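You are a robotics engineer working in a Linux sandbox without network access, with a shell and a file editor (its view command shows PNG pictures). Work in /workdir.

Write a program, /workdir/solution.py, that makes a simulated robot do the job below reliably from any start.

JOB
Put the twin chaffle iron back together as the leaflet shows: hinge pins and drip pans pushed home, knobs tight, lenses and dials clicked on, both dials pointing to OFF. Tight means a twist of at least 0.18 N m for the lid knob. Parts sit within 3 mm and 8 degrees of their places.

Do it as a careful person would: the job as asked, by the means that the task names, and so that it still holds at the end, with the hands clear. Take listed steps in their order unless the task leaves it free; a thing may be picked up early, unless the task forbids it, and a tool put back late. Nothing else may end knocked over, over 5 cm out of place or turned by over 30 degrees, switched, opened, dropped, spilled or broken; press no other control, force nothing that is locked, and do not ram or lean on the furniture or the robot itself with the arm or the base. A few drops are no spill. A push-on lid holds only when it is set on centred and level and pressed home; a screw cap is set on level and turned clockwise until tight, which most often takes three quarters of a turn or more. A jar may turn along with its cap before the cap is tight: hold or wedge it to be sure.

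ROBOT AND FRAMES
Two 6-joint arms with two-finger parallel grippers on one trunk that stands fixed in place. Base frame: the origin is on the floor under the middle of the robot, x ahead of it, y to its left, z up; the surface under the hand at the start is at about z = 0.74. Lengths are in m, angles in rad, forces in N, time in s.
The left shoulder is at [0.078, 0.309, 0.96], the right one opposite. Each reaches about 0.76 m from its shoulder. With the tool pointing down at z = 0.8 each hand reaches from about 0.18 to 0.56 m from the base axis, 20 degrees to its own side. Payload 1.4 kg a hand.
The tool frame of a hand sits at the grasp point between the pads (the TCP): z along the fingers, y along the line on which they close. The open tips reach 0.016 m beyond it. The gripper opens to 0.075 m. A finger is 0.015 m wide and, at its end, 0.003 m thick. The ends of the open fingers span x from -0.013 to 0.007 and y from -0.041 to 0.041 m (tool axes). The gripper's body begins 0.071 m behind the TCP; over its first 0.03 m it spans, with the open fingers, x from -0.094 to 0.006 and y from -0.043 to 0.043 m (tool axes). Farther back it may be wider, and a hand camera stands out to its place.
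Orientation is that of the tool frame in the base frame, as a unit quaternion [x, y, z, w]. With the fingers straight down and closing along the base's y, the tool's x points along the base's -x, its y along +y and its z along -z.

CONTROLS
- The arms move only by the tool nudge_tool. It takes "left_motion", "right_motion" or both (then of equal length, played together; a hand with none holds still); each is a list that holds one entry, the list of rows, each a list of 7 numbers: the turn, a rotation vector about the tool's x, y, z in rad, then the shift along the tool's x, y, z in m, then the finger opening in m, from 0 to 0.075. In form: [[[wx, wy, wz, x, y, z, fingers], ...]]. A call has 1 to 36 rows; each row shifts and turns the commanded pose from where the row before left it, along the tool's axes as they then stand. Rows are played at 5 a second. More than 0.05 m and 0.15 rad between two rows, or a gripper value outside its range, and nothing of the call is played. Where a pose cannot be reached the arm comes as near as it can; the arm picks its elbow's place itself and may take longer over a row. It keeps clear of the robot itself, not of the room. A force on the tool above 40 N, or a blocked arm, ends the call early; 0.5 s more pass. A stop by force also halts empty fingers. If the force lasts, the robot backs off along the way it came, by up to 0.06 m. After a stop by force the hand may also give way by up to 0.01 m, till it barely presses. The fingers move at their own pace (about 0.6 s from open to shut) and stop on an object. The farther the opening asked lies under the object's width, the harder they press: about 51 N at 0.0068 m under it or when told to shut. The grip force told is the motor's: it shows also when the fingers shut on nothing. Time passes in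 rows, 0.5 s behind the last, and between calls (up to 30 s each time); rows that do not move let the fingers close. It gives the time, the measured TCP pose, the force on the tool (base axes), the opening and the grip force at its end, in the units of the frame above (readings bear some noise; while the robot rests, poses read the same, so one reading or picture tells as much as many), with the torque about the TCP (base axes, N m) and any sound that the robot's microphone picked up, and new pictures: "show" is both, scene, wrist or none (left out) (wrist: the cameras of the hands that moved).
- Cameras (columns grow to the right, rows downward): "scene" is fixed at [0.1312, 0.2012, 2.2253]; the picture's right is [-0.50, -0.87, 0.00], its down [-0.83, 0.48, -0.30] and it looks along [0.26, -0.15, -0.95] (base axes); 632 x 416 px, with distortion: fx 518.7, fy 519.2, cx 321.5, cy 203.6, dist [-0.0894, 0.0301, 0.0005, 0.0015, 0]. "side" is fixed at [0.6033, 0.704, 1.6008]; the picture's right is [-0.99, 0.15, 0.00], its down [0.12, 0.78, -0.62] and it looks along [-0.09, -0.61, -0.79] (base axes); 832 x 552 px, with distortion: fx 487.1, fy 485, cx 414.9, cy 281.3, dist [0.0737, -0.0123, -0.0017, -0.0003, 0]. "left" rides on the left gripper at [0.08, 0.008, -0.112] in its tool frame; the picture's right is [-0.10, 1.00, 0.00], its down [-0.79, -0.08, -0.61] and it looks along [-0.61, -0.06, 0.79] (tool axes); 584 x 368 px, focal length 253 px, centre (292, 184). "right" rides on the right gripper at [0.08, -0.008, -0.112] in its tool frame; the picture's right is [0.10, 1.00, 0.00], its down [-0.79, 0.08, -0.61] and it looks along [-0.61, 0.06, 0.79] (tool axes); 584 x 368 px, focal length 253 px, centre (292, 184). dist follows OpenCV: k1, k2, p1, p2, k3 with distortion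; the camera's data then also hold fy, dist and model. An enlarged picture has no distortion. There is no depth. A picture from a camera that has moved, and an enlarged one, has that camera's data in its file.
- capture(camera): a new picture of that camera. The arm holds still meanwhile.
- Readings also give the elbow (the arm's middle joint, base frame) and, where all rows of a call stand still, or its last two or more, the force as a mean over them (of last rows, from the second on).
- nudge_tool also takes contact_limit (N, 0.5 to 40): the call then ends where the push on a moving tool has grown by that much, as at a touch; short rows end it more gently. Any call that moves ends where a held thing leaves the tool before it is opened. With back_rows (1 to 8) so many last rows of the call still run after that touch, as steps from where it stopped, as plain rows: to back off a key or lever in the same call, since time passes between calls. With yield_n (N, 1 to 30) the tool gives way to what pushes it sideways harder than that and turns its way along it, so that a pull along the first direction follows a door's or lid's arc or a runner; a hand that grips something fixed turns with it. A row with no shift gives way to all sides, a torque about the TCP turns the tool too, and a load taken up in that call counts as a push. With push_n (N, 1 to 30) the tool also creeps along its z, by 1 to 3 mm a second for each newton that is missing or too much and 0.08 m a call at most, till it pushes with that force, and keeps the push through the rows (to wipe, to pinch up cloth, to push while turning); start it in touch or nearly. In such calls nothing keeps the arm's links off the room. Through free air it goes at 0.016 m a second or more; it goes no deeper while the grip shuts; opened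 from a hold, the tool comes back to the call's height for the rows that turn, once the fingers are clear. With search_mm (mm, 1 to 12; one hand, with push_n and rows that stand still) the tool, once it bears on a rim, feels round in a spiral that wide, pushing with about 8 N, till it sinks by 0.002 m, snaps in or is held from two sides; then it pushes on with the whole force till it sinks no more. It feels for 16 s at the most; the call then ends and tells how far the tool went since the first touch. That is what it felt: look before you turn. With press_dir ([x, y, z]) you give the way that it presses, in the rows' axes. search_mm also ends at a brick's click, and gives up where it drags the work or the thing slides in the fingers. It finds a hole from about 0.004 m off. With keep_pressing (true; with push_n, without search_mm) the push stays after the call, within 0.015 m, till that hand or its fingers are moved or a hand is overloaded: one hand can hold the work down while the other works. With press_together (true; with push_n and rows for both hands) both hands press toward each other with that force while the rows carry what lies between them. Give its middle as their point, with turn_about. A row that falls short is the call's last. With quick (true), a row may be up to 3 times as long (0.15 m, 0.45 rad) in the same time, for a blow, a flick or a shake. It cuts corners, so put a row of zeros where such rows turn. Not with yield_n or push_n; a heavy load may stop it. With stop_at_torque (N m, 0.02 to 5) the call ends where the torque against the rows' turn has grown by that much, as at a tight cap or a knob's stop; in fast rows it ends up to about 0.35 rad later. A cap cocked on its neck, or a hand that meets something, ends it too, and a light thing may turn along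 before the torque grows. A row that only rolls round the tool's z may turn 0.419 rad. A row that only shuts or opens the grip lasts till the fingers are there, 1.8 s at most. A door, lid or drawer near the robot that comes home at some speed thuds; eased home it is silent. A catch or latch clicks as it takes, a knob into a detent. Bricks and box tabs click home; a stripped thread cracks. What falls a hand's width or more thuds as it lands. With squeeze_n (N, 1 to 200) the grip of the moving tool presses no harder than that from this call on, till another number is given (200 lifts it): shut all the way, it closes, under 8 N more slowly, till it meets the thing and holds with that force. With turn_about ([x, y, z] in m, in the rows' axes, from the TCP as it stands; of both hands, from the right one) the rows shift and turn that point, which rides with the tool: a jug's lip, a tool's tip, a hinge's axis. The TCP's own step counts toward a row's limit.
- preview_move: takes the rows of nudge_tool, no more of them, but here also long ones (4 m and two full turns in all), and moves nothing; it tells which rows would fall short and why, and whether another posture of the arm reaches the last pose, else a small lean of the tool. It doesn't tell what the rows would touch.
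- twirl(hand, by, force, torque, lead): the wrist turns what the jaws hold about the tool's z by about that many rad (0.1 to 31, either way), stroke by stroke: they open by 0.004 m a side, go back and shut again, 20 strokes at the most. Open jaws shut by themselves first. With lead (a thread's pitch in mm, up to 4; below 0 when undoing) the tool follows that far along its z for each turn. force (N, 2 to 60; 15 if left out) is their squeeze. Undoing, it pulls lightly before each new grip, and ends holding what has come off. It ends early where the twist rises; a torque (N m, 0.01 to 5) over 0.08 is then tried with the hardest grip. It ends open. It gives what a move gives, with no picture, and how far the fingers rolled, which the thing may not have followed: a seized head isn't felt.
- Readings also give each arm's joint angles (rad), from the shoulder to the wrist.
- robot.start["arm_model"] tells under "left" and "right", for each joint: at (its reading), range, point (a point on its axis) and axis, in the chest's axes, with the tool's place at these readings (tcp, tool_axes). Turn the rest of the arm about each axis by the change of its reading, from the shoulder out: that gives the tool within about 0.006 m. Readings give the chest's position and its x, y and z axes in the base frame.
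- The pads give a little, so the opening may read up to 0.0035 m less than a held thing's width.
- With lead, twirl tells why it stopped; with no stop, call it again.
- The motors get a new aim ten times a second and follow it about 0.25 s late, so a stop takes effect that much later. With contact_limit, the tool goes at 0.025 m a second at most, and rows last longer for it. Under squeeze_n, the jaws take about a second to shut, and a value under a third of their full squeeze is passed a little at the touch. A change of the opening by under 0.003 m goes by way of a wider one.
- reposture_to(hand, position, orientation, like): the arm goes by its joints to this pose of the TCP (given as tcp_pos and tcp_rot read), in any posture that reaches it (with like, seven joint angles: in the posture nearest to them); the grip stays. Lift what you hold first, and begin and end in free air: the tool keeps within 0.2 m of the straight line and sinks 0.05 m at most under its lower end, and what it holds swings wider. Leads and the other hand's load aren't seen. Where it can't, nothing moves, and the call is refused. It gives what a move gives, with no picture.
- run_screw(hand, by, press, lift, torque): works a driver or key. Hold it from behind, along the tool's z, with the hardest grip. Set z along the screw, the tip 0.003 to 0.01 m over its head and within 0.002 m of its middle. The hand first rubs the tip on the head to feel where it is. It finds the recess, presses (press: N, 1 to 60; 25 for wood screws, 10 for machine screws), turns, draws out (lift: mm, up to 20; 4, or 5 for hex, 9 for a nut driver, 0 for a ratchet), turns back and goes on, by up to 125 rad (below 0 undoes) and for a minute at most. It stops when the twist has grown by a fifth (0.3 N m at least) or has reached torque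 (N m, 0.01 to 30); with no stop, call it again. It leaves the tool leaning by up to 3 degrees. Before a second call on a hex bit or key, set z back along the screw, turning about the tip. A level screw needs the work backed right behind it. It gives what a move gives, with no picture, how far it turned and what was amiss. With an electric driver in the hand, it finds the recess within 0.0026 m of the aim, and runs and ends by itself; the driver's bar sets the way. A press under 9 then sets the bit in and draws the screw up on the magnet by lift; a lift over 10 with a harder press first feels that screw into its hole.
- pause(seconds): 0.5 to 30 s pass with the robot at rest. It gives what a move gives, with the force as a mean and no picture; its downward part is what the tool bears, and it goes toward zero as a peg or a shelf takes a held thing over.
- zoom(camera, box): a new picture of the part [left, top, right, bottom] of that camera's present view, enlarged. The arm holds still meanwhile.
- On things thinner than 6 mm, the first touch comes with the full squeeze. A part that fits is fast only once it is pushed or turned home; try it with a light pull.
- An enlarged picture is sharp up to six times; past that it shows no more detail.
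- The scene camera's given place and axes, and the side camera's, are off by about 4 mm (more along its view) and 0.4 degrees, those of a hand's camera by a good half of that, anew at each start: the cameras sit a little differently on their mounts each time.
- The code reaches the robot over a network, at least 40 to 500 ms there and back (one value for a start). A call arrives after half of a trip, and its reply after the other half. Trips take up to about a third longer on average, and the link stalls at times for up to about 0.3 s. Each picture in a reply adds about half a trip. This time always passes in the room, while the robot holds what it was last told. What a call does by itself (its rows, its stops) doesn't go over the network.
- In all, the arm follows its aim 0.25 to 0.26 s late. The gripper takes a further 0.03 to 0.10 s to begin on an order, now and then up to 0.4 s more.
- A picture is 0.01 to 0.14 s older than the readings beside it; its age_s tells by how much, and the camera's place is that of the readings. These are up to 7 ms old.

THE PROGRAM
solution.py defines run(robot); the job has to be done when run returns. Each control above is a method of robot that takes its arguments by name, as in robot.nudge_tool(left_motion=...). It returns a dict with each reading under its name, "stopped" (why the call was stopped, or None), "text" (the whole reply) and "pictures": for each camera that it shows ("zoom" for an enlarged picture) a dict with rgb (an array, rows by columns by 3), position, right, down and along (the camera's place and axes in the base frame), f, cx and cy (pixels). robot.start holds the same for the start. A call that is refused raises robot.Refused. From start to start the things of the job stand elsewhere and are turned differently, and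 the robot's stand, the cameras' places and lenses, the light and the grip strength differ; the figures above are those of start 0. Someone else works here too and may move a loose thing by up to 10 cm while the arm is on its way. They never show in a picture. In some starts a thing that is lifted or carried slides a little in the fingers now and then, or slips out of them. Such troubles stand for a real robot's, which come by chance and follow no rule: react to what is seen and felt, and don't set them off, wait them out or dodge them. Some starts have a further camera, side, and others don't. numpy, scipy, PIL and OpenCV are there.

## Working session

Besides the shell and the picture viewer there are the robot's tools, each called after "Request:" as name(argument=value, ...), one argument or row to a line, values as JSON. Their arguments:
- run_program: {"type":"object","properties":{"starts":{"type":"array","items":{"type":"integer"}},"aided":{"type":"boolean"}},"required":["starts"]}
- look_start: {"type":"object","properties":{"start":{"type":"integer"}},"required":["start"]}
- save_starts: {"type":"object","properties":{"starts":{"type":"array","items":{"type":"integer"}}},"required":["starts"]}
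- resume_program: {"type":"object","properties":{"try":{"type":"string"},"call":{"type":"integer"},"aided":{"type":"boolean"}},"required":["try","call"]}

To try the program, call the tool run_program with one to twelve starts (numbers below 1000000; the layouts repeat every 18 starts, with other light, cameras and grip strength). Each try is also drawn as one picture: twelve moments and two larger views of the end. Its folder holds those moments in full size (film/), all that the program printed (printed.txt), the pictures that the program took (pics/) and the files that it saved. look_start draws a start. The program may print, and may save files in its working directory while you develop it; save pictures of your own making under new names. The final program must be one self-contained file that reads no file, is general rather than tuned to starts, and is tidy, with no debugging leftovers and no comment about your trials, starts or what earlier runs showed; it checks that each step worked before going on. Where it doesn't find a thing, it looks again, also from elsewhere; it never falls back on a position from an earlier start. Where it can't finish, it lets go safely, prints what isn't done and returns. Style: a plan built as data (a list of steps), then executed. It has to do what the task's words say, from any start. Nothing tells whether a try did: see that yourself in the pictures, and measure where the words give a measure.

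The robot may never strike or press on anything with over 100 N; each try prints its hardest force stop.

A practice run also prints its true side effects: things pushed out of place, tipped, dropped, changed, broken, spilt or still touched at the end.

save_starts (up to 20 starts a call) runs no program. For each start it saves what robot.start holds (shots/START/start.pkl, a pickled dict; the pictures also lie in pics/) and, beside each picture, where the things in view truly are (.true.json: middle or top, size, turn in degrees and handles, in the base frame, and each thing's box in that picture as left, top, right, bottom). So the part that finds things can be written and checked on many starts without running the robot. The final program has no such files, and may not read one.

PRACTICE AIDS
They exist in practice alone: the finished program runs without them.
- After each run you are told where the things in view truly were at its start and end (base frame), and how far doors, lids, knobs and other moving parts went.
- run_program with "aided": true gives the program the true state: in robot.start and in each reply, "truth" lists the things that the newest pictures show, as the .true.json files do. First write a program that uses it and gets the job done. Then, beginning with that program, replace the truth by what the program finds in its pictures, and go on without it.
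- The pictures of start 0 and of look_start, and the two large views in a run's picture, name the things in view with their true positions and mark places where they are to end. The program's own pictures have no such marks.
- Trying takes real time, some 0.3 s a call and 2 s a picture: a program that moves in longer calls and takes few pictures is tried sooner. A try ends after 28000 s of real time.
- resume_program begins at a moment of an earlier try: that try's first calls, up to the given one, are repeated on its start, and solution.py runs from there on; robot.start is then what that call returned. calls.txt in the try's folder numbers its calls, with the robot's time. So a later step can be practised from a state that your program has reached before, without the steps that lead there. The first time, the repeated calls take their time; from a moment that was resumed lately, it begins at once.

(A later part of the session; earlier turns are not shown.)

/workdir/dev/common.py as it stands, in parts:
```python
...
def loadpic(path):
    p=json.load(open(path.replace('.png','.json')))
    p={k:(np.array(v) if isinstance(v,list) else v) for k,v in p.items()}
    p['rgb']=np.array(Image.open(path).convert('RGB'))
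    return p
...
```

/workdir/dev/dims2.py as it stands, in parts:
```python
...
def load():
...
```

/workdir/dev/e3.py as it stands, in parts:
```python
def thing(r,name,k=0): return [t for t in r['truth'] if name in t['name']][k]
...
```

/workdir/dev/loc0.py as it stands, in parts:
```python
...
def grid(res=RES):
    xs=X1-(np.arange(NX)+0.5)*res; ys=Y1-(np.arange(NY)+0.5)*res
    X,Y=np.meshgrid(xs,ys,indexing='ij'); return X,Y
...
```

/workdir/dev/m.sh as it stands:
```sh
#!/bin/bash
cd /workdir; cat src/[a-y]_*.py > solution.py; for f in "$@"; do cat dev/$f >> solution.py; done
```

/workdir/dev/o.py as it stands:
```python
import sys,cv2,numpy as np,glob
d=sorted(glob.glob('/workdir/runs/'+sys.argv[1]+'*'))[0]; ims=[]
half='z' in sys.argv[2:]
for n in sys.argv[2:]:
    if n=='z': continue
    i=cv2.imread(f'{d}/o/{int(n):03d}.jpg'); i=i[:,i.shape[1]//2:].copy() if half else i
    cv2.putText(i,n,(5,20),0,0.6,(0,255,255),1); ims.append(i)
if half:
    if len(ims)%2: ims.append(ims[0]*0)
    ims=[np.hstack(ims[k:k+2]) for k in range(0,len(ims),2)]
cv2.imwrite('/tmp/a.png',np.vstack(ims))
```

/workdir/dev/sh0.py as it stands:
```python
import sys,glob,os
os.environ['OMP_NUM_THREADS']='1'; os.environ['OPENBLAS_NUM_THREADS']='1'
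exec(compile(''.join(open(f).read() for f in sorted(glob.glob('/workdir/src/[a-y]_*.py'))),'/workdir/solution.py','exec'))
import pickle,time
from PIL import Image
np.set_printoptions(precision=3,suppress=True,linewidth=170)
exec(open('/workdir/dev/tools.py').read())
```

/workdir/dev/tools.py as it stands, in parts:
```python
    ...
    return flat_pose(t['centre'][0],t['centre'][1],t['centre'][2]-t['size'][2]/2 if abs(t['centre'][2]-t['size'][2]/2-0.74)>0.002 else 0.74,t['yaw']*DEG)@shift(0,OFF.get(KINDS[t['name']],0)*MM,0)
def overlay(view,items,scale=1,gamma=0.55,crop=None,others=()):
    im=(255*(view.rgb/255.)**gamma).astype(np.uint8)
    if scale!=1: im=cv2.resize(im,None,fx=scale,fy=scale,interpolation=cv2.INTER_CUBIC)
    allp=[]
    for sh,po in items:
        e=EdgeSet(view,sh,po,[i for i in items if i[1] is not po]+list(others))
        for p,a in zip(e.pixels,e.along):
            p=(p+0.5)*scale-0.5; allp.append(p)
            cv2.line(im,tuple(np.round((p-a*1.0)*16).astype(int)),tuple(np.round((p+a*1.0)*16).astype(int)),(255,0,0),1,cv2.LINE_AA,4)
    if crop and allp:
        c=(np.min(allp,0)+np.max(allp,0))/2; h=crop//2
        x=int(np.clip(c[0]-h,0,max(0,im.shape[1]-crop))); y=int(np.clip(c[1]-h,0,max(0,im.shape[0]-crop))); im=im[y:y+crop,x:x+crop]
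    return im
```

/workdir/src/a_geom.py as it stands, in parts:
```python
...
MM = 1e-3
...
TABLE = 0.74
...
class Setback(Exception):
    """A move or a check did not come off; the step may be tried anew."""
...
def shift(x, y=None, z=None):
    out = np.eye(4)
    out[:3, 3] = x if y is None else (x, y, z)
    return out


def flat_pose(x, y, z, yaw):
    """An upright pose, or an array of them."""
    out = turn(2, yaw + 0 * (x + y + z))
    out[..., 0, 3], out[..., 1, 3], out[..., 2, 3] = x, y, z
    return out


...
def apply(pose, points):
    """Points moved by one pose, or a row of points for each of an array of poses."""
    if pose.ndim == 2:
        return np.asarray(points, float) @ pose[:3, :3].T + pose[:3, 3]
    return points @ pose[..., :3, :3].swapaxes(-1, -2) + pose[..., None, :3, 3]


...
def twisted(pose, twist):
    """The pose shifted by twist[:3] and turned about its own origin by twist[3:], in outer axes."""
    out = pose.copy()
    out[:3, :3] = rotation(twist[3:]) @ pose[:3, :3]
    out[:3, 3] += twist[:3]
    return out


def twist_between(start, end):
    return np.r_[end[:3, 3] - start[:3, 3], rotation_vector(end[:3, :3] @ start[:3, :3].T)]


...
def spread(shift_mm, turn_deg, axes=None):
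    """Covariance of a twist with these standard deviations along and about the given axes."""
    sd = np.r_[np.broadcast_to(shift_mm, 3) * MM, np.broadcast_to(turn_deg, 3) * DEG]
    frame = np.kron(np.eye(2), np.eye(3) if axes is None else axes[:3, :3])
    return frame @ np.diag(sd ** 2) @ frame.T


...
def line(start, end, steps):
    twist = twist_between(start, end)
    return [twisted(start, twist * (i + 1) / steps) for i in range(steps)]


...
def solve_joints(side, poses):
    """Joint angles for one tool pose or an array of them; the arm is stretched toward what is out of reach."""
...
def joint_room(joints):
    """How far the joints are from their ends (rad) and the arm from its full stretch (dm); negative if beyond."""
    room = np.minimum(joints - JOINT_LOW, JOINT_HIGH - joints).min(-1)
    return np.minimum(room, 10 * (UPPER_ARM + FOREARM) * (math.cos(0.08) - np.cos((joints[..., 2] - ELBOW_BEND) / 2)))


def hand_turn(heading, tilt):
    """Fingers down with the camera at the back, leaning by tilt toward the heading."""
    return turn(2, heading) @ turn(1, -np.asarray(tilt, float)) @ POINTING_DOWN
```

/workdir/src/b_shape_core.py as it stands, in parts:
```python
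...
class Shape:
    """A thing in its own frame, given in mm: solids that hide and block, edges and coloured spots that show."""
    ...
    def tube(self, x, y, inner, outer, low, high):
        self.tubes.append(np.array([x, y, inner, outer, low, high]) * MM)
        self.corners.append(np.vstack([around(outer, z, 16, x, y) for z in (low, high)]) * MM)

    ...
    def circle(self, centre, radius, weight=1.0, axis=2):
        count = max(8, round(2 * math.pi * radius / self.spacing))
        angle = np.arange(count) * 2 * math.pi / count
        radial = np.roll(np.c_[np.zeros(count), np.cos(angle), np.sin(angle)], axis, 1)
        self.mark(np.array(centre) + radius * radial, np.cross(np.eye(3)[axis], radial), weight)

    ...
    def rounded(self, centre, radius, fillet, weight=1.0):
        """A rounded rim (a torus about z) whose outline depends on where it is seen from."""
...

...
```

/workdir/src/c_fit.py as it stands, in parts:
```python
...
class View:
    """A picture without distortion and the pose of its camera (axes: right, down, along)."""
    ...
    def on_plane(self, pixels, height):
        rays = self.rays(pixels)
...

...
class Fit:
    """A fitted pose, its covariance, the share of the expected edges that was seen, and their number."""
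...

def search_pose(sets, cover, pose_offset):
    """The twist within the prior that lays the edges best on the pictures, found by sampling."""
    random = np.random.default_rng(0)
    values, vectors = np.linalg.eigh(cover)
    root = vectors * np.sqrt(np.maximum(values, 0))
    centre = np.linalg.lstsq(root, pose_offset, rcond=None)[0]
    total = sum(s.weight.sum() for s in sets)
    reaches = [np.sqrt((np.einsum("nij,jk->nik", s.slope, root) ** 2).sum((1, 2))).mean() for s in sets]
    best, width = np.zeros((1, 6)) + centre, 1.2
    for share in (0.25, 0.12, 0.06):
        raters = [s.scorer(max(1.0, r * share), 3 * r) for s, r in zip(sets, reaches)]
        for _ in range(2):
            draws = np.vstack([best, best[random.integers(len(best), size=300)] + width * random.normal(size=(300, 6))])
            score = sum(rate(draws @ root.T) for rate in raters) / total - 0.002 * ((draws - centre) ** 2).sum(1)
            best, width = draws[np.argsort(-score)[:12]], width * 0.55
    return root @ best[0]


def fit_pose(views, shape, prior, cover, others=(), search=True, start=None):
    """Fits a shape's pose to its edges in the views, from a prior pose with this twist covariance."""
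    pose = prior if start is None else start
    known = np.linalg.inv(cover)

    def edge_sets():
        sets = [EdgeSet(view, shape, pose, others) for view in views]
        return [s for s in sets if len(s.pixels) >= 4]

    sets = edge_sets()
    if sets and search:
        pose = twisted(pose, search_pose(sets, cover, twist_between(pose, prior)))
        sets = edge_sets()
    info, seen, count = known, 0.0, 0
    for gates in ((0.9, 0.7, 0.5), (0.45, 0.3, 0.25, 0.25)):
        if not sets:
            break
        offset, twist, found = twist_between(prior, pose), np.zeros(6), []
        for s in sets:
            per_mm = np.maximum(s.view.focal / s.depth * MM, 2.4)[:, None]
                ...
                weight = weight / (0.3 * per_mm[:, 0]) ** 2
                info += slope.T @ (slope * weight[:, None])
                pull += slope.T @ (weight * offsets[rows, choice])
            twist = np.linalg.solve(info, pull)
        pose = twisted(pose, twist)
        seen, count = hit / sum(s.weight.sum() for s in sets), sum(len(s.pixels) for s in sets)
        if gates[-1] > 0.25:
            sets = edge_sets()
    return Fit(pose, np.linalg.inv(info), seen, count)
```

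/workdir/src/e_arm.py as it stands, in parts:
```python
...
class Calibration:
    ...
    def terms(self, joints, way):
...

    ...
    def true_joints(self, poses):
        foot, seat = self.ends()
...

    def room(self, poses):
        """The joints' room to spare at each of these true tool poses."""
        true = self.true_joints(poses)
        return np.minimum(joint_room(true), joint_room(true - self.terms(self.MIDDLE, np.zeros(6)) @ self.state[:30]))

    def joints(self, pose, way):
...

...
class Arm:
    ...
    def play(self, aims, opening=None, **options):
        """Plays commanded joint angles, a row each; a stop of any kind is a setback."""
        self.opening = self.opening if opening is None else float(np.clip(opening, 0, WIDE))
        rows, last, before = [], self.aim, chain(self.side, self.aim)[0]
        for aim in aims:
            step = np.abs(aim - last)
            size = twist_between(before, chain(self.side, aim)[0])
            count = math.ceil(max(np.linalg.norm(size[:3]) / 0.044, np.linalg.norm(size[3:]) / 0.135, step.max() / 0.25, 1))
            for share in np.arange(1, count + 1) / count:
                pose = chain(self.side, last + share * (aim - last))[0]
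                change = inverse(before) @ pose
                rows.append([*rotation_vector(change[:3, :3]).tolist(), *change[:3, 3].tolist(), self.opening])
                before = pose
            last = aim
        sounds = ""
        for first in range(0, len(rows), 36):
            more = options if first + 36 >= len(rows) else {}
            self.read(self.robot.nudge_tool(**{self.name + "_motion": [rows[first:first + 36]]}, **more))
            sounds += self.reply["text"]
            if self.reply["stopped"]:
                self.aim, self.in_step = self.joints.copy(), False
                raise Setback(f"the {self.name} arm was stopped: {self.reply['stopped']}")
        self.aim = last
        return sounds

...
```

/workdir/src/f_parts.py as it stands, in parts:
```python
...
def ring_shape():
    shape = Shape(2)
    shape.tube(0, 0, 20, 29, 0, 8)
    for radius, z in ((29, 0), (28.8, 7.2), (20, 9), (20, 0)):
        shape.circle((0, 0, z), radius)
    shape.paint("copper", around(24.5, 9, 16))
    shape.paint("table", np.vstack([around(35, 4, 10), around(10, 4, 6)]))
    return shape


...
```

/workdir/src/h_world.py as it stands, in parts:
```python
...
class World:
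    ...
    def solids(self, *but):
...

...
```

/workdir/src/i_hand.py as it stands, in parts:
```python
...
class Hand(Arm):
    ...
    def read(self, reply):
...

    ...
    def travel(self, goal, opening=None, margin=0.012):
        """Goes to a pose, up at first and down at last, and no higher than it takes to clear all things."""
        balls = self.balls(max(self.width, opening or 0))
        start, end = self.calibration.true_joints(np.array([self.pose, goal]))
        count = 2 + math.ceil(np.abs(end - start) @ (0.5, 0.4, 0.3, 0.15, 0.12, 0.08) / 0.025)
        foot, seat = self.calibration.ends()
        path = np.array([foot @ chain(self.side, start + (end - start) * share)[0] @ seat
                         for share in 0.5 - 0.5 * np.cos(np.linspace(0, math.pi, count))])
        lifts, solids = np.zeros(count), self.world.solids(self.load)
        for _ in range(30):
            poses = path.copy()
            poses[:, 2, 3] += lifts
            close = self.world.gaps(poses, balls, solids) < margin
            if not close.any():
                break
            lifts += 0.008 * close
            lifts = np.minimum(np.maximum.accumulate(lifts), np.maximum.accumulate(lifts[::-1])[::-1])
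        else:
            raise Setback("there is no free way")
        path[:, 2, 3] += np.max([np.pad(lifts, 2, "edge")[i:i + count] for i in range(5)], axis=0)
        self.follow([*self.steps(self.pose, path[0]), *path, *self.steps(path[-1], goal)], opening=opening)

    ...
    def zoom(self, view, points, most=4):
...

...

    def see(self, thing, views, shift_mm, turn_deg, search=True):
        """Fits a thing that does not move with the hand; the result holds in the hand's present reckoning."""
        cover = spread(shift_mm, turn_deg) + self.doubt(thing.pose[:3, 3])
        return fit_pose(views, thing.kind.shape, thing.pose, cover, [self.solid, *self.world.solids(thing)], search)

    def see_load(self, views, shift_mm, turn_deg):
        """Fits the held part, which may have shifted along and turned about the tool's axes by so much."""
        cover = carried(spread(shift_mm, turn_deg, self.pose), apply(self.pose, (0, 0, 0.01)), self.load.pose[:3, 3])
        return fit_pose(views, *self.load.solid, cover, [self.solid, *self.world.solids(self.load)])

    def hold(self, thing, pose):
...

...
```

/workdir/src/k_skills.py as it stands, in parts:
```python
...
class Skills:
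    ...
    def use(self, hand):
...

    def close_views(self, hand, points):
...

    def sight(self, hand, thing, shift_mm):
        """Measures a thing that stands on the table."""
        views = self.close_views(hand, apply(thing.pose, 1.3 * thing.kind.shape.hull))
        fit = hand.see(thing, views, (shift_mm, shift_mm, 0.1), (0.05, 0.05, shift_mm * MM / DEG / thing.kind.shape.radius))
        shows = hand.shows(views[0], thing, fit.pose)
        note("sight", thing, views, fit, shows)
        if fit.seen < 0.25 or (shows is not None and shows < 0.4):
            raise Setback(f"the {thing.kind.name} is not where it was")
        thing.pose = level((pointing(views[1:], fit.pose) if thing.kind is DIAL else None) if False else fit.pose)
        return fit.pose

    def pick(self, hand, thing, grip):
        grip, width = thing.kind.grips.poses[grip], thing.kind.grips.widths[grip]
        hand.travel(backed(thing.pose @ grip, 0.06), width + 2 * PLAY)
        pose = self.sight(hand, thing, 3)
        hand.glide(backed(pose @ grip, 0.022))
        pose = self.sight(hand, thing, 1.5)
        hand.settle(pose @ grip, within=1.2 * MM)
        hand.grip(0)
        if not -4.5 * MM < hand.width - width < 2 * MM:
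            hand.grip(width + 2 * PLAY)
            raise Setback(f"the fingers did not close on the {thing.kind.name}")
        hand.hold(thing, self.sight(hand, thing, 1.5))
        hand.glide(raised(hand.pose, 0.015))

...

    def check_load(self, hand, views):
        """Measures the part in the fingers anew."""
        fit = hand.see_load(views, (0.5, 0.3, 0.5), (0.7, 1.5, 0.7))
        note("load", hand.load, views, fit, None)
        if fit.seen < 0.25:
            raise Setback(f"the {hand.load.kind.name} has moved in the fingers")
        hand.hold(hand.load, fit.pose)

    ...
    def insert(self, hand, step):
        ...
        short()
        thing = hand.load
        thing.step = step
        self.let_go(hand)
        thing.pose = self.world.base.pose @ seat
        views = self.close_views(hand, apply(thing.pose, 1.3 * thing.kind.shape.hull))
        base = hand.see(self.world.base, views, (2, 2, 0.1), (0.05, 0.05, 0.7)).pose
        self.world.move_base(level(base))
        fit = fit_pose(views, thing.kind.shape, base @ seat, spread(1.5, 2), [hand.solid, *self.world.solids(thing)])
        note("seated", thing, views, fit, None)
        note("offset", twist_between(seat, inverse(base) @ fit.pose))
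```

Request:
resume_program(
  try="014_start2",
  call=39,
)

```text
start 2: the program ran to its end; ended at 95 s after 130 calls; force stops 0; side effects: none; picture: runs/016_start2/film.png
truly, at the start (base frame, m): twin chaffle iron base middle [0.523, -0.08, 0.781], turned -93.0 degrees; heating ring middle [0.325, 0.137, 0.744], turned -99.0 degrees; lower waffle plate middle [0.471, 0.153, 0.748], turned 90.0 degrees; upper waffle plate middle [0.342, 0.35, 0.764], turned 143.0 degrees; teal iron lid middle [0.553, 0.355, 0.755], turned 2.0 degrees; hinge pin middle [0.666, 0.127, 0.748], turned -64.0 degrees; drip pan middle [0.678, 0.261, 0.75], turned 86.0 degrees; heating ring middle [0.327, -0.02, 0.744], turned -119.0 degrees; lower waffle plate middle [0.476, -0.321, 0.748], turned -98.0 degrees; upper waffle plate middle [0.404, -0.529, 0.764], turned -56.0 degrees; yellow iron lid middle [0.588, -0.558, 0.755], turned 160.0 degrees; hinge pin middle [0.708, -0.415, 0.748], turned 25.0 degrees; drip pan middle [0.64, -0.312, 0.75], turned -132.0 degrees; lid knob middle [0.361, 0.221, 0.75], turned 129.0 degrees; heat dial middle [0.318, -0.281, 0.749], turned 168.0 degrees; lamp lens middle [0.28, 0.052, 0.747], turned 126.0 degrees
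truly, at the end (base frame, m): twin chaffle iron base middle [0.523, -0.08, 0.781], turned -93.0 degrees; heating ring middle [0.325, 0.137, 0.744], turned -99.0 degrees; lower waffle plate middle [0.471, 0.153, 0.748], turned 90.0 degrees; upper waffle plate middle [0.342, 0.35, 0.764], turned 143.0 degrees; teal iron lid middle [0.553, 0.355, 0.755], turned 2.0 degrees; hinge pin middle [0.666, 0.127, 0.748], turned -64.0 degrees; drip pan middle [0.678, 0.261, 0.75], turned 86.0 degrees; heating ring middle [0.327, -0.02, 0.744], turned -119.0 degrees; lower waffle plate middle [0.476, -0.321, 0.748], turned -98.0 degrees; upper waffle plate middle [0.404, -0.529, 0.764], turned -56.0 degrees; yellow iron lid middle [0.588, -0.558, 0.755], turned 160.0 degrees; hinge pin middle [0.708, -0.415, 0.748], turned 25.0 degrees; drip pan middle [0.64, -0.312, 0.75], turned -132.0 degrees; lid knob middle [0.361, 0.221, 0.75], turned 129.0 degrees; heat dial middle [0.318, -0.281, 0.749], turned 168.0 degrees; lamp lens middle [0.28, 0.052, 0.747], turned 126.0 degrees
```

```bash
cd /workdir/runs/016_start2; head -12 log.txt | cut -c1-260; grep -c body log.txt
```

```text
-0.52 0.91 every row is in reach
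-0.02 0.82 right hand would fall short: row 13, 14, 15 (row 13: the arm would meet the robot's body; short by 0.017 m and 0.0 rad; no clear posture reaches the last pose from here)
-0.4 0.82 right hand would fall short: row 9, 10, 11 (row 9: the arm would meet the robot's body; short by 0.018 m and 0.0 rad; no clear posture reaches the last pose from here; it does with the tool turned by [0.0, 0.227, -0.122] rad about
-0.47 0.79 every row is in reach
-0.27 0.92 right hand would fall short: row 16 (row 16: the arm would meet the robot's body; short by 0.018 m and 0.0 rad; no clear posture reaches the last pose from here; it does with the tool turned by [-0.436, 0.279, 0.0] rad about the b
-0.23 0.79 right hand would fall short: row 12, 13, 14, 15, 16 (row 12: the arm would meet the robot's body; short by 0.004 m and 0.0 rad; no clear posture reaches the last pose from here)
-0.18 0.91 right hand would fall short: row 11, 12, 13, 14, 15, 16 (row 11: the arm would meet the robot's body; short by 0.008 m and 0.0 rad; no clear posture reaches the last pose from here; it does with the tool turned by [-0.175, -0.087,
-0.29 0.76 every row is in reach
-0.19 0.79 right hand would fall short: row 9 (row 9: the arm would meet the robot's body; short by 0.018 m and 0.0 rad; no clear posture reaches the last pose from here; it does with the tool turned by [0.017, 0.227, 0.122] rad about the ba
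-0.25 0.88 right hand would fall short: row 15, 16 (row 15: the arm would meet the robot's body; short by 0.022 m and 0.0 rad; no clear posture reaches the last pose from here)
-0.48 0.76 right hand would fall short: row 12, 13 (row 12: the arm would meet the robot's body; short by 0.015 m and 0.0 rad; no clear posture reaches the last pose from here; it does with the tool turned by [0.262, 0.384, -0.244] rad about
0.01 0.83 right hand would fall short: row 12, 13, 14, 15, 16 (row 12: the arm would meet the robot's body; short by 0.01 m and 0.0 rad; no clear posture reaches the last pose from here)
88
```

```bash
cd /workdir/dev; cat > k2.py <<'EOF'
from sh0 import *
import re
D=pickle.load(open('/workdir/runs/016_start2/probe.pkl','rb')); hit=[];free=[]
for P,t in D:
    m=re.search(r'row (\d+): the arm would meet the robot.s body; short by ([\d.]+) m',t)
    if m:
        k=int(m[1])-2
        if k<1: print('early',t[:80]); continue
        hit.append(shift(min(float(m[2]),0.02),0,0)@P[k]); free+=P[:k]
    elif 'every' in t: free+=P
hit=np.array(hit); free=np.array(free)
c=apply(hit,np.array([[0.08,-0.008,-0.112]]))[:,0]; w=apply(hit,np.array([[-0.044,0,-0.166]]))[:,0]
import matplotlib; matplotlib.use('Agg')
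import matplotlib.pyplot as plt
f,a=plt.subplots(1,2,figsize=(13,6))
cf=apply(free,np.array([[0.08,-0.008,-0.112]]))[:,0]; wf=apply(free,np.array([[-0.044,0,-0.166]]))[:,0]
a[0].plot(cf[:,0],cf[:,2],'.',c='0.8'); a[0].scatter(c[:,0],c[:,2],c=c[:,1],zorder=3); a[1].plot(wf[:,0],wf[:,2],'.',c='0.8'); a[1].scatter(w[:,0],w[:,2],c=w[:,1],zorder=3)
for x in a: x.grid(); x.set_xlim(0.05,0.35)
plt.tight_layout(); plt.savefig('/tmp/a.png',dpi=90)
pickle.dump((hit,free),open('/tmp/hf.pkl','wb'))
EOF
python3 k2.py
```

```text
Traceback (most recent call last):
  File "/workdir/dev/k2.py", line 13, in <module>
    import matplotlib; matplotlib.use('Agg')
    ^^^^^^^^^^^^^^^^^
ModuleNotFoundError: No module named 'matplotlib'
```

```bash
cd /workdir/dev; python3 - <<'EOF'
s=open('k2.py').read()
s=s[:s.index('import matplotlib')]+'''
cf=apply(free,np.array([[0.08,-0.008,-0.112]]))[:,0]; wf=apply(free,np.array([[-0.044,0,-0.166]]))[:,0]
im=np.full((700,1200,3),255,np.uint8)
for k,(H,F) in enumerate(((c,cf),(w,wf))):
    px=lambda p:(int((p[0]-0.03)*2000)+600*k,int((1.1-p[2])*2000))
    for x in np.arange(0.05,0.33,0.05): cv2.line(im,px((x,0,1.1)),px((x,0,0.7)),(220,220,220)); cv2.putText(im,'%.2f'%x,px((x,0,0.755)),0,0.4,(0,0,0))
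    for z in np.arange(0.8,1.1,0.05): cv2.line(im,px((0.03,0,z)),px((0.33,0,z)),(220,220,220)); cv2.putText(im,'%.2f'%z,px((0.03,0,z)),0,0.4,(0,0,0))
    for p in F:
        if p[0]<0.32: cv2.circle(im,px(p),1,(150,150,150),-1)
    for p in H: cv2.circle(im,px(p),3,(0,0,255) if abs(p[1]+0.3)>0.12 and p[1]>-0.5 else (255,0,0) if p[1]>-0.5 else (0,160,0),-1)
cv2.imwrite('/tmp/a.png',im)
pickle.dump((hit,free),open('/tmp/hf.pkl','wb'))
'''
open('k2.py','w').write(s)
EOF
python3 k2.py
```

```text
(no output)
```

View /tmp/a.png

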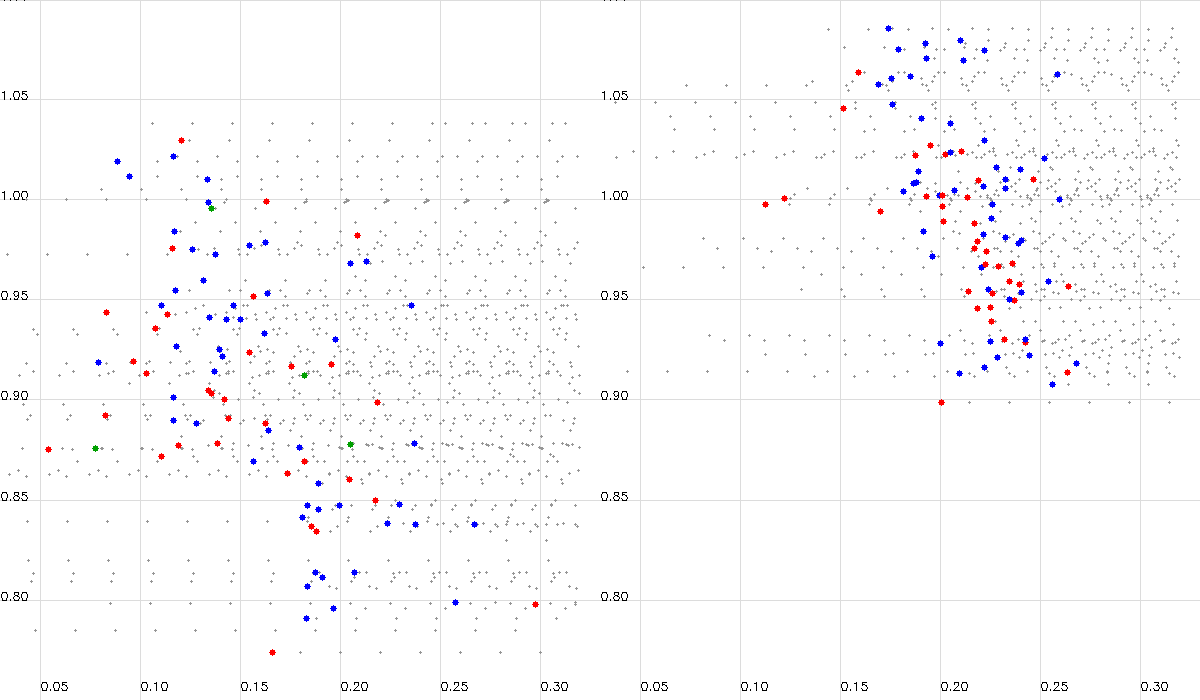

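```bash
cd /workdir/dev; cat > k3.py <<'EOF'
from sh0 import *
from scipy.optimize import least_squares
hit,free=pickle.load(open('/tmp/hf.pkl','rb'))
B=np.array([(x,y,-86,19) for x in (-80,-8) for y in (-32,32)]+[(-44,0,z,40) for z in (-125,-165,-205)]+[(80,0,-112,24),(0,38,12,5),(0,-38,12,5),(-45,0,-30,45)])*MM
def gaps(p,poses,full=False):
    xs,ys,zl,zh,r,ztop=p[:6]
    P=apply(poses,B[:,:3]); R=B[:,3].copy(); R[:4]+=p[6]; R[4:7]+=p[7]; R[7]+=p[8]
    d=np.stack([P[...,0]-xs,np.abs(P[...,1])-ys,np.maximum(P[...,2]-zh,zl-P[...,2])],-1)
    g1=np.linalg.norm(np.maximum(d,0),axis=-1)+np.minimum(d.max(-1),0)-R
    d=np.stack([np.hypot(P[...,0]-0.06,np.abs(P[...,1])-0.3)-r,np.maximum(P[...,2]-ztop,0.85-P[...,2])],-1)
    g2=np.linalg.norm(np.maximum(d,0),axis=-1)+np.minimum(d.max(-1),0)-R
    g=np.concatenate([g1,g2],1)
    return g if full else g.min(1)
f=lambda p:np.r_[gaps(p,hit),0.7*np.minimum(gaps(p,free),0),0.05*p[6:]]
s=least_squares(f,[0.16,0.42,0.8,0.88,0.05,1.05,0,0,0],loss='soft_l1',f_scale=0.004); print(s.x)
g=gaps(s.x,hit,True); print(np.percentile(g.min(1)*1e3,[0,10,50,90,100]),np.percentile(gaps(s.x,free)*1e3,[0,1,3]))
for k in np.argsort(-g.min(1))[:12]: print(round(g[k].min()*1e3),g[k].argmin(),hit[k][:3,3],solve_joints(-1,hit[k]).round(2))
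print(np.bincount(g.argmin(1)))
EOF
python3 k3.py
```

```text
[ 0.171  0.43  -0.717  0.864  0.068  0.998  0.007 -0.    -0.011]
[-22.261  -7.276   0.909   9.951  15.059] [-11.164  -2.573   3.391]
15 2 [ 0.217 -0.024  0.817] [1.05 0.37 2.05 0.78 1.82 1.81]
14 9 [ 0.216 -0.219  0.832] [ 0.63 -0.22  2.63  0.71  1.98  1.52]
13 8 [ 0.197 -0.462  0.85 ] [-1.27 -0.03  2.47  0.82  0.82 -1.75]
11 7 [ 0.304 -0.261  0.751] [ 0.27  0.24  2.71 -0.18  1.91  0.7 ]
11 10 [0.2   0.076 0.825] [1.29 0.62 1.63 0.9  2.01 1.6 ]
11 8 [ 0.213 -0.052  0.833] [1.03 0.04 2.43 0.23 1.64 0.14]
11 18 [ 0.248 -0.179  0.906] [ 0.61 -0.66  2.67  0.45  1.64  0.09]
11 7 [ 0.298 -0.402  0.824] [-0.3  -0.2   2.81 -0.13  1.82  0.3 ]
10 3 [0.23  0.011 0.828] [ 0.96  0.15  2.52 -0.26  1.25 -0.34]
10 9 [ 0.22  -0.229  0.82 ] [ 0.33 -0.17  2.64  0.66  1.74  1.52]
10 18 [ 0.205 -0.42   0.905] [-0.44 -0.76  2.68  0.66  2.    0.58]
9 9 [ 0.213 -0.395  0.846] [-0.59 -0.16  2.52  0.67  1.6   0.27]
[ 0  2 10  9  0  0  0 12 16 15  5  0  1  0  5  0  0  0 13]
```

```bash
cd /workdir; python3 - <<'EOF'
p='src/a_geom.py'; s=open(p).read()
s=s.replace('''def hand_turn(''','''def body_gap(tools):
    """How far the hand, at each tool pose, keeps from the shelf that the arms stand on and from their feet."""
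    balls = np.array([(-80, -32, -86, 26), (-80, 32, -86, 26), (-8, -32, -86, 26), (-8, 32, -86, 26), (-44, 0, -125, 40),
                      (-44, 0, -185, 40), (80, 0, -112, 20), (0, 38, 12, 5), (0, -38, 12, 5), (-45, 0, -30, 45)]) * MM
    x, y, z = np.moveaxis(apply(tools, balls[:, :3]), -1, 0)
    shelf = np.maximum(np.maximum(x - 0.171, np.abs(y) - 0.43), z - 0.864)
    foot = np.maximum(np.hypot(x - 0.06, np.abs(y) - 0.3) - 0.068, z - 1.0)
    return (np.minimum(shelf, foot) - balls[:, 3]).min(-1)


def hand_turn(''')
open(p,'w').write(s)
p='src/e_arm.py'; s=open(p).read()
s=s.replace('''        """The joints' room to spare at each of these true tool poses."""
        true = self.true_joints(poses)
        return np.minimum(joint_room(true), joint_room(true - self.terms(self.MIDDLE, np.zeros(6)) @ self.state[:30]))''','''        """The room to spare, for the joints and from the robot's body, at each of these true tool poses."""
        true = self.true_joints(poses)
        read = true - self.terms(self.MIDDLE, np.zeros(6)) @ self.state[:30]
        return np.minimum(np.minimum(joint_room(true), joint_room(read)), 10 * (body_gap(poses) - 0.018))''')
s=s.replace('''            if self.reply["stopped"]:
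                self.aim, self.in_step = self.joints.copy(), False
                raise Setback(f"the {self.name} arm was stopped: {self.reply['stopped']}")''','''            if self.reply["stopped"] or "out of reach" in self.reply["text"]:
                self.aim, self.in_step = self.joints.copy(), False
                raise Setback(f"the {self.name} arm was stopped: {self.reply['stopped'] or 'out of reach'}")''')
open(p,'w').write(s)
p='src/i_hand.py'; s=open(p).read()
s=s.replace("close = self.world.gaps(poses, balls, solids) < margin","close = (self.world.gaps(poses, balls, solids) < margin) | (body_gap(poses) < 0.02)")
open(p,'w').write(s)
EOF
cd dev; ls ../runs/014_start2/pics | tail -8; cat > k4.py <<'EOF'
from sh0 import *
from common import loadpic
f=sorted(glob.glob('/workdir/runs/014_start2/pics/*zoom.png'))[-1]
v=View(loadpic(f))
c=v.on_plane(np.array([[295,185.]]),TABLE+0.004)[0]
def ring(fo,fi,ri=20,ro=29,h=9,fb=0):
    s=Shape(2); s.tube(0,0,ri+1,ro-1,0,h-1); s.tube(0,0,ri,ro,1,h-3)
    s.circle((0,0,0),ro); s.circle((0,0,0),ri)
    s.rounded((0,0,h-fo),ro-fo,fo); s.rounded((0,0,h-fi),ri+fi,-fi)
    return s
best=[]
for fo in (1,2,3,4):
  for fi in (1,2,3,4):
    for ri in (19.5,20,20.5):
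      s=ring(fo,fi,ri); F=fit_pose([v],s,flat_pose(c[0],c[1],TABLE,0),spread(8,4)); F=fit_pose([v],s,F.pose,spread(3,2)); best.append((round(F.seen,3),fo,fi,ri,s,F))
best.sort(key=lambda b:-b[0]); print([b[:4] for b in best[:6]])
cv2.imwrite('/tmp/a.png',overlay(v,[(best[0][4],best[0][5].pose)],1.6)[...,::-1])
EOF
python3 k4.py
```

```text
054_right.json
054_right.png
055_zoom.json
055_zoom.png
057_right.json
057_right.png
058_zoom.json
058_zoom.png
[(np.float64(0.782), 3, 3, 20.5), (np.float64(0.763), 4, 4, 20), (np.float64(0.725), 4, 3, 20.5), (np.float64(0.722), 2, 4, 20), (np.float64(0.719), 3, 4, 20.5), (np.float64(0.716), 1, 2, 20.5)]
```

View /tmp/a.png

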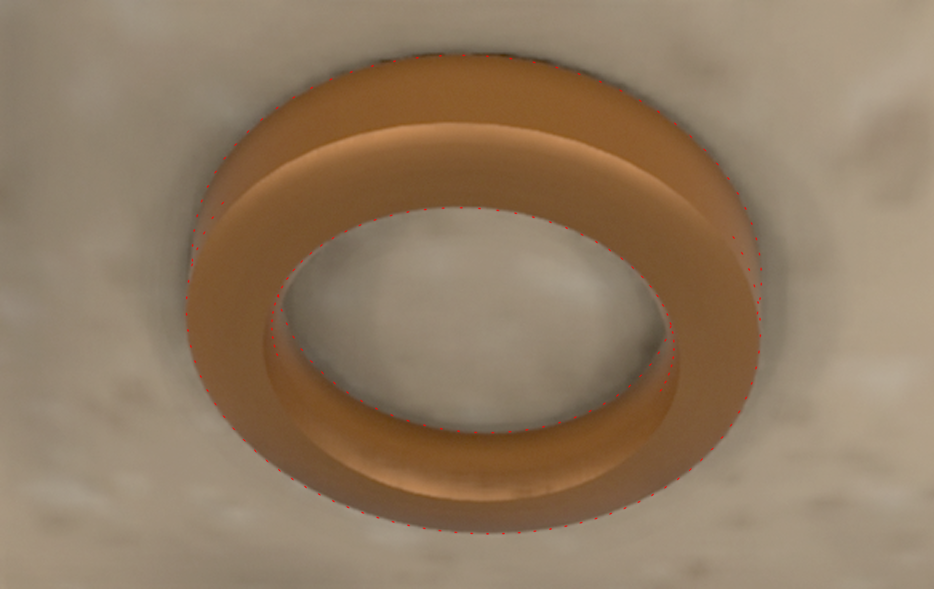

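```bash
cd /workdir/dev; python3 - <<'EOF'
s=open('k4.py').read()
s=s[:s.index('def ring')]+'''
def ring(zc,dr,ri=20,ro=29,h=9):
    s=Shape(2); s.tube(0,0,ri,ro,0,zc); s.tube(0,0,ri+dr,ro-dr,0,h-0.5)
    for r in (ri,ro):
        s.circle((0,0,0),r); s.circle((0,0,zc),r)
    return s
best=[]
for zc in (6,6.5,7,7.5,8):
  for dr in (3,):
    for ri in (19.5,20,20.5):
      s=ring(zc,dr,ri); F=fit_pose([v],s,flat_pose(c[0],c[1],TABLE,0),spread(8,4)); F=fit_pose([v],s,F.pose,spread(3,2)); best.append((round(F.seen,3),zc,dr,ri,s,F))
best.sort(key=lambda b:-b[0]); print([b[:4] for b in best[:6]])
cv2.imwrite('/tmp/a.png',overlay(v,[(best[0][4],best[0][5].pose)],1.2)[...,::-1])
'''
open('k4.py','w').write(s)
EOF
python3 k4.py
```

```text
[(np.float64(0.717), 7, 3, 20), (np.float64(0.707), 7, 3, 20.5), (np.float64(0.707), 7.5, 3, 20.5), (np.float64(0.662), 6.5, 3, 20), (np.float64(0.639), 8, 3, 20), (np.float64(0.633), 7.5, 3, 20)]
```

```bash
cd /workdir; python3 - <<'EOF'
p='src/f_parts.py'; s=open(p).read()
s=s.replace('''    shape.tube(0, 0, 20, 29, 0, 8)
    for radius, z in ((29, 0), (28.8, 7.2), (20, 9), (20, 0)):''','''    shape.tube(0, 0, 20, 29, 0, 7)
    shape.tube(0, 0, 23, 26, 0, 8.5)
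    for radius, z in ((29, 0), (29, 7.1), (20.2, 7.1), (20.2, 0)):''')
open(p,'w').write(s)
EOF
cat > dev/go.sh <<'EOF'
#!/bin/bash
# go.sh 'json' [devfile]
cd /workdir; echo "$1" > dev/cfg.json; dev/m.sh hooks.py ${2:-r1.py}; python3 -c "import ast;ast.parse(open('solution.py').read())"
EOF
chmod +x dev/go.sh; dev/go.sh '{"v":1,"pics":1,"last":4,"resume":["014_start2",0]}'
```

```text
(no output)
```

Request:
resume_program(
  try="014_start2",
  call=39,
)

```text
start 2: the program crashed; ended at 103 s after 10 calls; force stops 0; side effects: ti ring1 is still touched; picture: runs/017_start2/film.png
truly, at the start (base frame, m): twin chaffle iron base middle [0.523, -0.08, 0.781], turned -93.0 degrees; heating ring middle [0.325, 0.137, 0.744], turned -99.0 degrees; lower waffle plate middle [0.471, 0.153, 0.748], turned 90.0 degrees; upper waffle plate middle [0.342, 0.35, 0.764], turned 143.0 degrees; teal iron lid middle [0.553, 0.355, 0.755], turned 2.0 degrees; hinge pin middle [0.666, 0.127, 0.748], turned -64.0 degrees; drip pan middle [0.678, 0.261, 0.75], turned 86.0 degrees; heating ring middle [0.327, -0.02, 0.744], turned -119.0 degrees; lower waffle plate middle [0.476, -0.321, 0.748], turned -98.0 degrees; upper waffle plate middle [0.404, -0.529, 0.764], turned -56.0 degrees; yellow iron lid middle [0.588, -0.558, 0.755], turned 160.0 degrees; hinge pin middle [0.708, -0.415, 0.748], turned 25.0 degrees; drip pan middle [0.64, -0.312, 0.75], turned -132.0 degrees; lid knob middle [0.361, 0.221, 0.75], turned 129.0 degrees; heat dial middle [0.318, -0.281, 0.749], turned 168.0 degrees; lamp lens middle [0.28, 0.052, 0.747], turned 126.0 degrees
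truly, at the end (base frame, m): twin chaffle iron base middle [0.523, -0.08, 0.781], turned -93.0 degrees; heating ring middle [0.325, 0.137, 0.744], turned -99.0 degrees; lower waffle plate middle [0.471, 0.153, 0.748], turned 90.0 degrees; upper waffle plate middle [0.342, 0.35, 0.764], turned 143.0 degrees; teal iron lid middle [0.553, 0.355, 0.755], turned 2.0 degrees; hinge pin middle [0.666, 0.127, 0.748], turned -64.0 degrees; drip pan middle [0.678, 0.261, 0.75], turned 86.0 degrees; heating ring middle [0.327, -0.02, 0.745], turned -119.0 degrees; lower waffle plate middle [0.476, -0.321, 0.748], turned -98.0 degrees; upper waffle plate middle [0.404, -0.529, 0.764], turned -56.0 degrees; yellow iron lid middle [0.588, -0.558, 0.755], turned 160.0 degrees; hinge pin middle [0.708, -0.415, 0.748], turned 25.0 degrees; drip pan middle [0.64, -0.312, 0.75], turned -132.0 degrees; lid knob middle [0.361, 0.221, 0.75], turned 129.0 degrees; heat dial middle [0.318, -0.281, 0.749], turned 168.0 degrees; lamp lens middle [0.28, 0.052, 0.747], turned 126.0 degrees
Traceback (most recent call last):
  File "solution.py", line 1845, in run
    job.execute(PLAN[i])
    ~~~~~~~~~~~^^^^^^^^^
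  File "solution.py", line 1755, in execute
    self.pick(move.hand, move.thing, move.grip)
    ~~~~~~~~~^^^^^^^^^^^^^^^^^^^^^^^^^^^^^^^^^^
  File "solution.py", line 1645, in pick
    hand.hold(thing, self.sight(hand, thing, 1.5))
                     ~~~~~~~~~~^^^^^^^^^^^^^^^^^^
  File "solution.py", line 1630, in sight
    raise Setback(f"the {thing.kind.name} is not where it was")
<run_path>.Setback: the heating ring is not where it was
```

```bash
cd /workdir/runs/017_start2; cut -c1-170 log.txt | head -60; grep -v '^    ' log.txt | tail -n +26| cut -c1-150
```

```text
STATE s0 call=39 t=0 cpu=1
MOVE t=0 heating ring (left) ('right', np.float64(3.7), [0.323, -0.02], 'grip', 11, 'tilt', 40, False)
    follow r t=96 n=34 err [ 2.3  3.2  4.2  0.7 -0.6 -0.1] lag [  2. -10.   6.  -0.  -8. -11.] F [2. 1. 0.] w=69.7 
    look right located=True innov [ 1.4  1.  -1.7 -0.2 -0.   0.1]
 sight #1 heating ring seen=0.70 n=458 shows=0.84 d [-0.2  0.8  0.5  0.1 -0.1 -0.1] sd [0.1 0.1 0.1]
    follow r t=98 n=4 err [-1.1 -2.3 -2.7 -0.5  0.5 -0.1] lag [-5. 11.  7. -9. -2. -3.] F [-1.  0.  2.] w=69.7 
    look right located=True innov [-0.8  0.9  0.1  0.   0.1  0.1]
 sight #2 heating ring seen=0.57 n=452 shows=0.54 d [ 0.4 -0.2  0.7  0.1 -0.1 -0.1] sd [0.1 0.2 0.1]
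    follow r t=101 n=4 err [ 0.4  0.1  0.1 -0.  -0.   0. ] lag [  0.  10.   9. -11.   4.   1.] F [0. 1. 2.] w=69.7 
    look right located=True innov [-0.3  0.4 -0.1 -0.   0.   0.1]
 sight #3 heating ring seen=0.51 n=388 shows=0.31 d [ 0.4  0.1  1.1  0.2 -0.   0. ] sd [0.1 0.3 0.1]
```

```bash
cd /workdir; python3 dev/o.py 017 2 3
```

```text
(no output)
```

View /tmp/a.png

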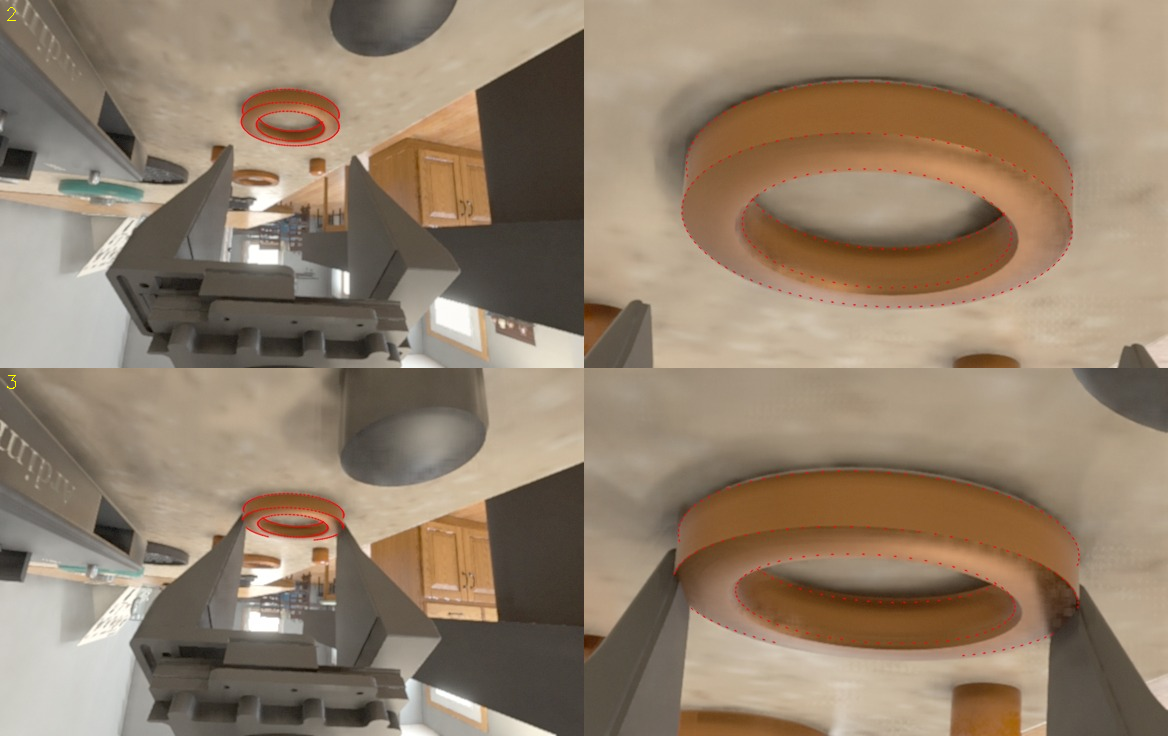

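```bash
cd /workdir; python3 - <<'EOF'
p='src/c_fit.py'; s=open(p).read()
s=s.replace('''    """Fits a shape's pose to its edges in the views, from a prior pose with this twist covariance."""
    pose = prior if start is None else start
    known = np.linalg.inv(cover)
''','''    """Fits a shape's pose to its edges in the views, from a prior pose with this twist covariance.

    The shape's size is a little unsure, so a part of what looks like a move along the view is not believed.
    """
    sizing = np.r_[prior[:3, 3] - views[0].pose[:3, 3], 0, 0, 0] * 0.2 * MM / shape.radius
    pose, believed, cover = prior, cover, cover + np.outer(sizing, sizing)
    known = np.linalg.inv(cover)
''')
s=s.replace("others=(), search=True, start=None):","others=()):").replace("    if sets and search:\n","    if sets:\n")
s=s.replace("    return Fit(pose, np.linalg.inv(info), seen, count)\n","    return Fit(twisted(prior, believed @ known @ twist_between(prior, pose)), np.linalg.inv(info), seen, count)\n")
s=s.replace("search_pose(sets, cover, twist_between(pose, prior))","search_pose(sets, cover)").replace("def search_pose(sets, cover, pose_offset):","def search_pose(sets, cover):")
s=s.replace("    centre = np.linalg.lstsq(root, pose_offset, rcond=None)[0]\n","").replace("np.zeros((1, 6)) + centre, 1.2","np.zeros((1, 6)), 1.2").replace("((draws - centre) ** 2)","(draws ** 2)")
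open(p,'w').write(s)
p='src/i_hand.py'; s=open(p).read()
s=s.replace("shift_mm, turn_deg, search=True):","shift_mm, turn_deg):").replace("*self.world.solids(thing)], search)","*self.world.solids(thing)])")
open(p,'w').write(s)
p='src/k_skills.py'; s=open(p).read()
s=s.replace('''        if fit.seen < 0.25 or (shows is not None and shows < 0.4):''','''        if fit.seen < 0.25:''')
s=s.replace('''        pose = self.sight(hand, thing, 1.5)
        hand.settle''','''        pose = self.sight(hand, thing, 0.8)
        hand.settle''')
s=s.replace('''        hand.hold(thing, self.sight(hand, thing, 1.5))
''','''        views = self.close_views(hand, apply(thing.pose, 1.3 * thing.kind.shape.hull))
        hand.hold(thing, pose)
        self.check_load(hand, views, (0.6, 1.5, 0.6), (1, 0.7, 1.5))
''')
s=s.replace('''    def check_load(self, hand, views):''','''    def check_load(self, hand, views, shift_mm=(0.3, 0.3, 0.3), turn_deg=(0.7, 1.5, 0.7)):''').replace("hand.see_load(views, (0.5, 0.3, 0.5), (0.7, 1.5, 0.7))","hand.see_load(views, shift_mm, turn_deg)")
open(p,'w').write(s)
EOF
dev/go.sh '{"v":1,"pics":1,"last":4,"resume":["014_start2",0]}'
```

```text
(no output)
```

Request:
resume_program(
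  try="014_start2",
  call=39,
)

```text
start 2: the program crashed; ended at 106 s after 13 calls; force stops 0; side effects: ti ring1 is still touched; picture: runs/018_start2/film.png
truly, at the start (base frame, m): twin chaffle iron base middle [0.523, -0.08, 0.781], turned -93.0 degrees; heating ring middle [0.325, 0.137, 0.744], turned -99.0 degrees; lower waffle plate middle [0.471, 0.153, 0.748], turned 90.0 degrees; upper waffle plate middle [0.342, 0.35, 0.764], turned 143.0 degrees; teal iron lid middle [0.553, 0.355, 0.755], turned 2.0 degrees; hinge pin middle [0.666, 0.127, 0.748], turned -64.0 degrees; drip pan middle [0.678, 0.261, 0.75], turned 86.0 degrees; heating ring middle [0.327, -0.02, 0.744], turned -119.0 degrees; lower waffle plate middle [0.476, -0.321, 0.748], turned -98.0 degrees; upper waffle plate middle [0.404, -0.529, 0.764], turned -56.0 degrees; yellow iron lid middle [0.588, -0.558, 0.755], turned 160.0 degrees; hinge pin middle [0.708, -0.415, 0.748], turned 25.0 degrees; drip pan middle [0.64, -0.312, 0.75], turned -132.0 degrees; lid knob middle [0.361, 0.221, 0.75], turned 129.0 degrees; heat dial middle [0.318, -0.281, 0.749], turned 168.0 degrees; lamp lens middle [0.28, 0.052, 0.747], turned 126.0 degrees
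truly, at the end (base frame, m): twin chaffle iron base middle [0.523, -0.08, 0.781], turned -93.0 degrees; heating ring middle [0.325, 0.137, 0.744], turned -99.0 degrees; lower waffle plate middle [0.471, 0.153, 0.748], turned 90.0 degrees; upper waffle plate middle [0.342, 0.35, 0.764], turned 143.0 degrees; teal iron lid middle [0.553, 0.355, 0.755], turned 2.0 degrees; hinge pin middle [0.666, 0.127, 0.748], turned -64.0 degrees; drip pan middle [0.678, 0.261, 0.75], turned 86.0 degrees; heating ring middle [0.324, -0.022, 0.758], turned -118.0 degrees; lower waffle plate middle [0.476, -0.321, 0.748], turned -98.0 degrees; upper waffle plate middle [0.404, -0.529, 0.764], turned -56.0 degrees; yellow iron lid middle [0.588, -0.558, 0.755], turned 160.0 degrees; hinge pin middle [0.708, -0.415, 0.748], turned 25.0 degrees; drip pan middle [0.64, -0.312, 0.75], turned -132.0 degrees; lid knob middle [0.361, 0.221, 0.75], turned 129.0 degrees; heat dial middle [0.318, -0.281, 0.749], turned 168.0 degrees; lamp lens middle [0.28, 0.052, 0.747], turned 126.0 degrees
Traceback (most recent call last):
  File "solution.py", line 1850, in run
    job.execute(PLAN[i])
    ~~~~~~~~~~~^^^^^^^^^
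  File "solution.py", line 1762, in execute
    return self.insert(move.hand, step)
           ~~~~~~~~~~~^^^^^^^^^^^^^^^^^
  File "solution.py", line 1697, in insert
    raise Setback(f"the {step} cannot be put in from this grip")
<run_path>.Setback: the heating ring (left) cannot be put in from this grip
```

```bash
cd /workdir/runs/018_start2; cut -c1-170 log.txt | head -52 | tail -n +9; echo ...; tail -n +53 log.txt | grep -v '^    ' | cut -c1-150
```

```text
    follow r t=101 n=4 err [-1.3 -2.  -0.3 -0.5  0.7  0.1] lag [  4.   9.   9. -23.   8.   6.] F [-0. -0.  2.] w=69.7 
    follow r t=102 n=1 err [ 3.1  1.6  0.9  0.3 -0.8 -0.3] lag [  4. -18.   8.  -7.   2.   2.] F [ 2.  1. -1.] w=69.7 
    follow r t=103 n=1 err [ 0.4 -1.2 -1.  -0.  -0.2 -0.1] lag [ -4.  10.  -2.  11. -12.  -8.] F [-1. -0.  0.] w=69.7 
    look right located=True innov [-0.6  0.7 -0.   0.   0.1  0.1]
 load #3 heating ring seen=0.58 n=392 shows=None d [-1.  -0.4  0.9  0.9  1.3 -0.5] sd [0.1 0.4 0.1]
    follow r t=106 n=2 err [-2.7 -0.9 -1.3 -0.4  0.5  0.3] lag [ -1. -20.  -4.   1.  -5.   1.] F [-0. -0. -2.] w=55.7 
...
```

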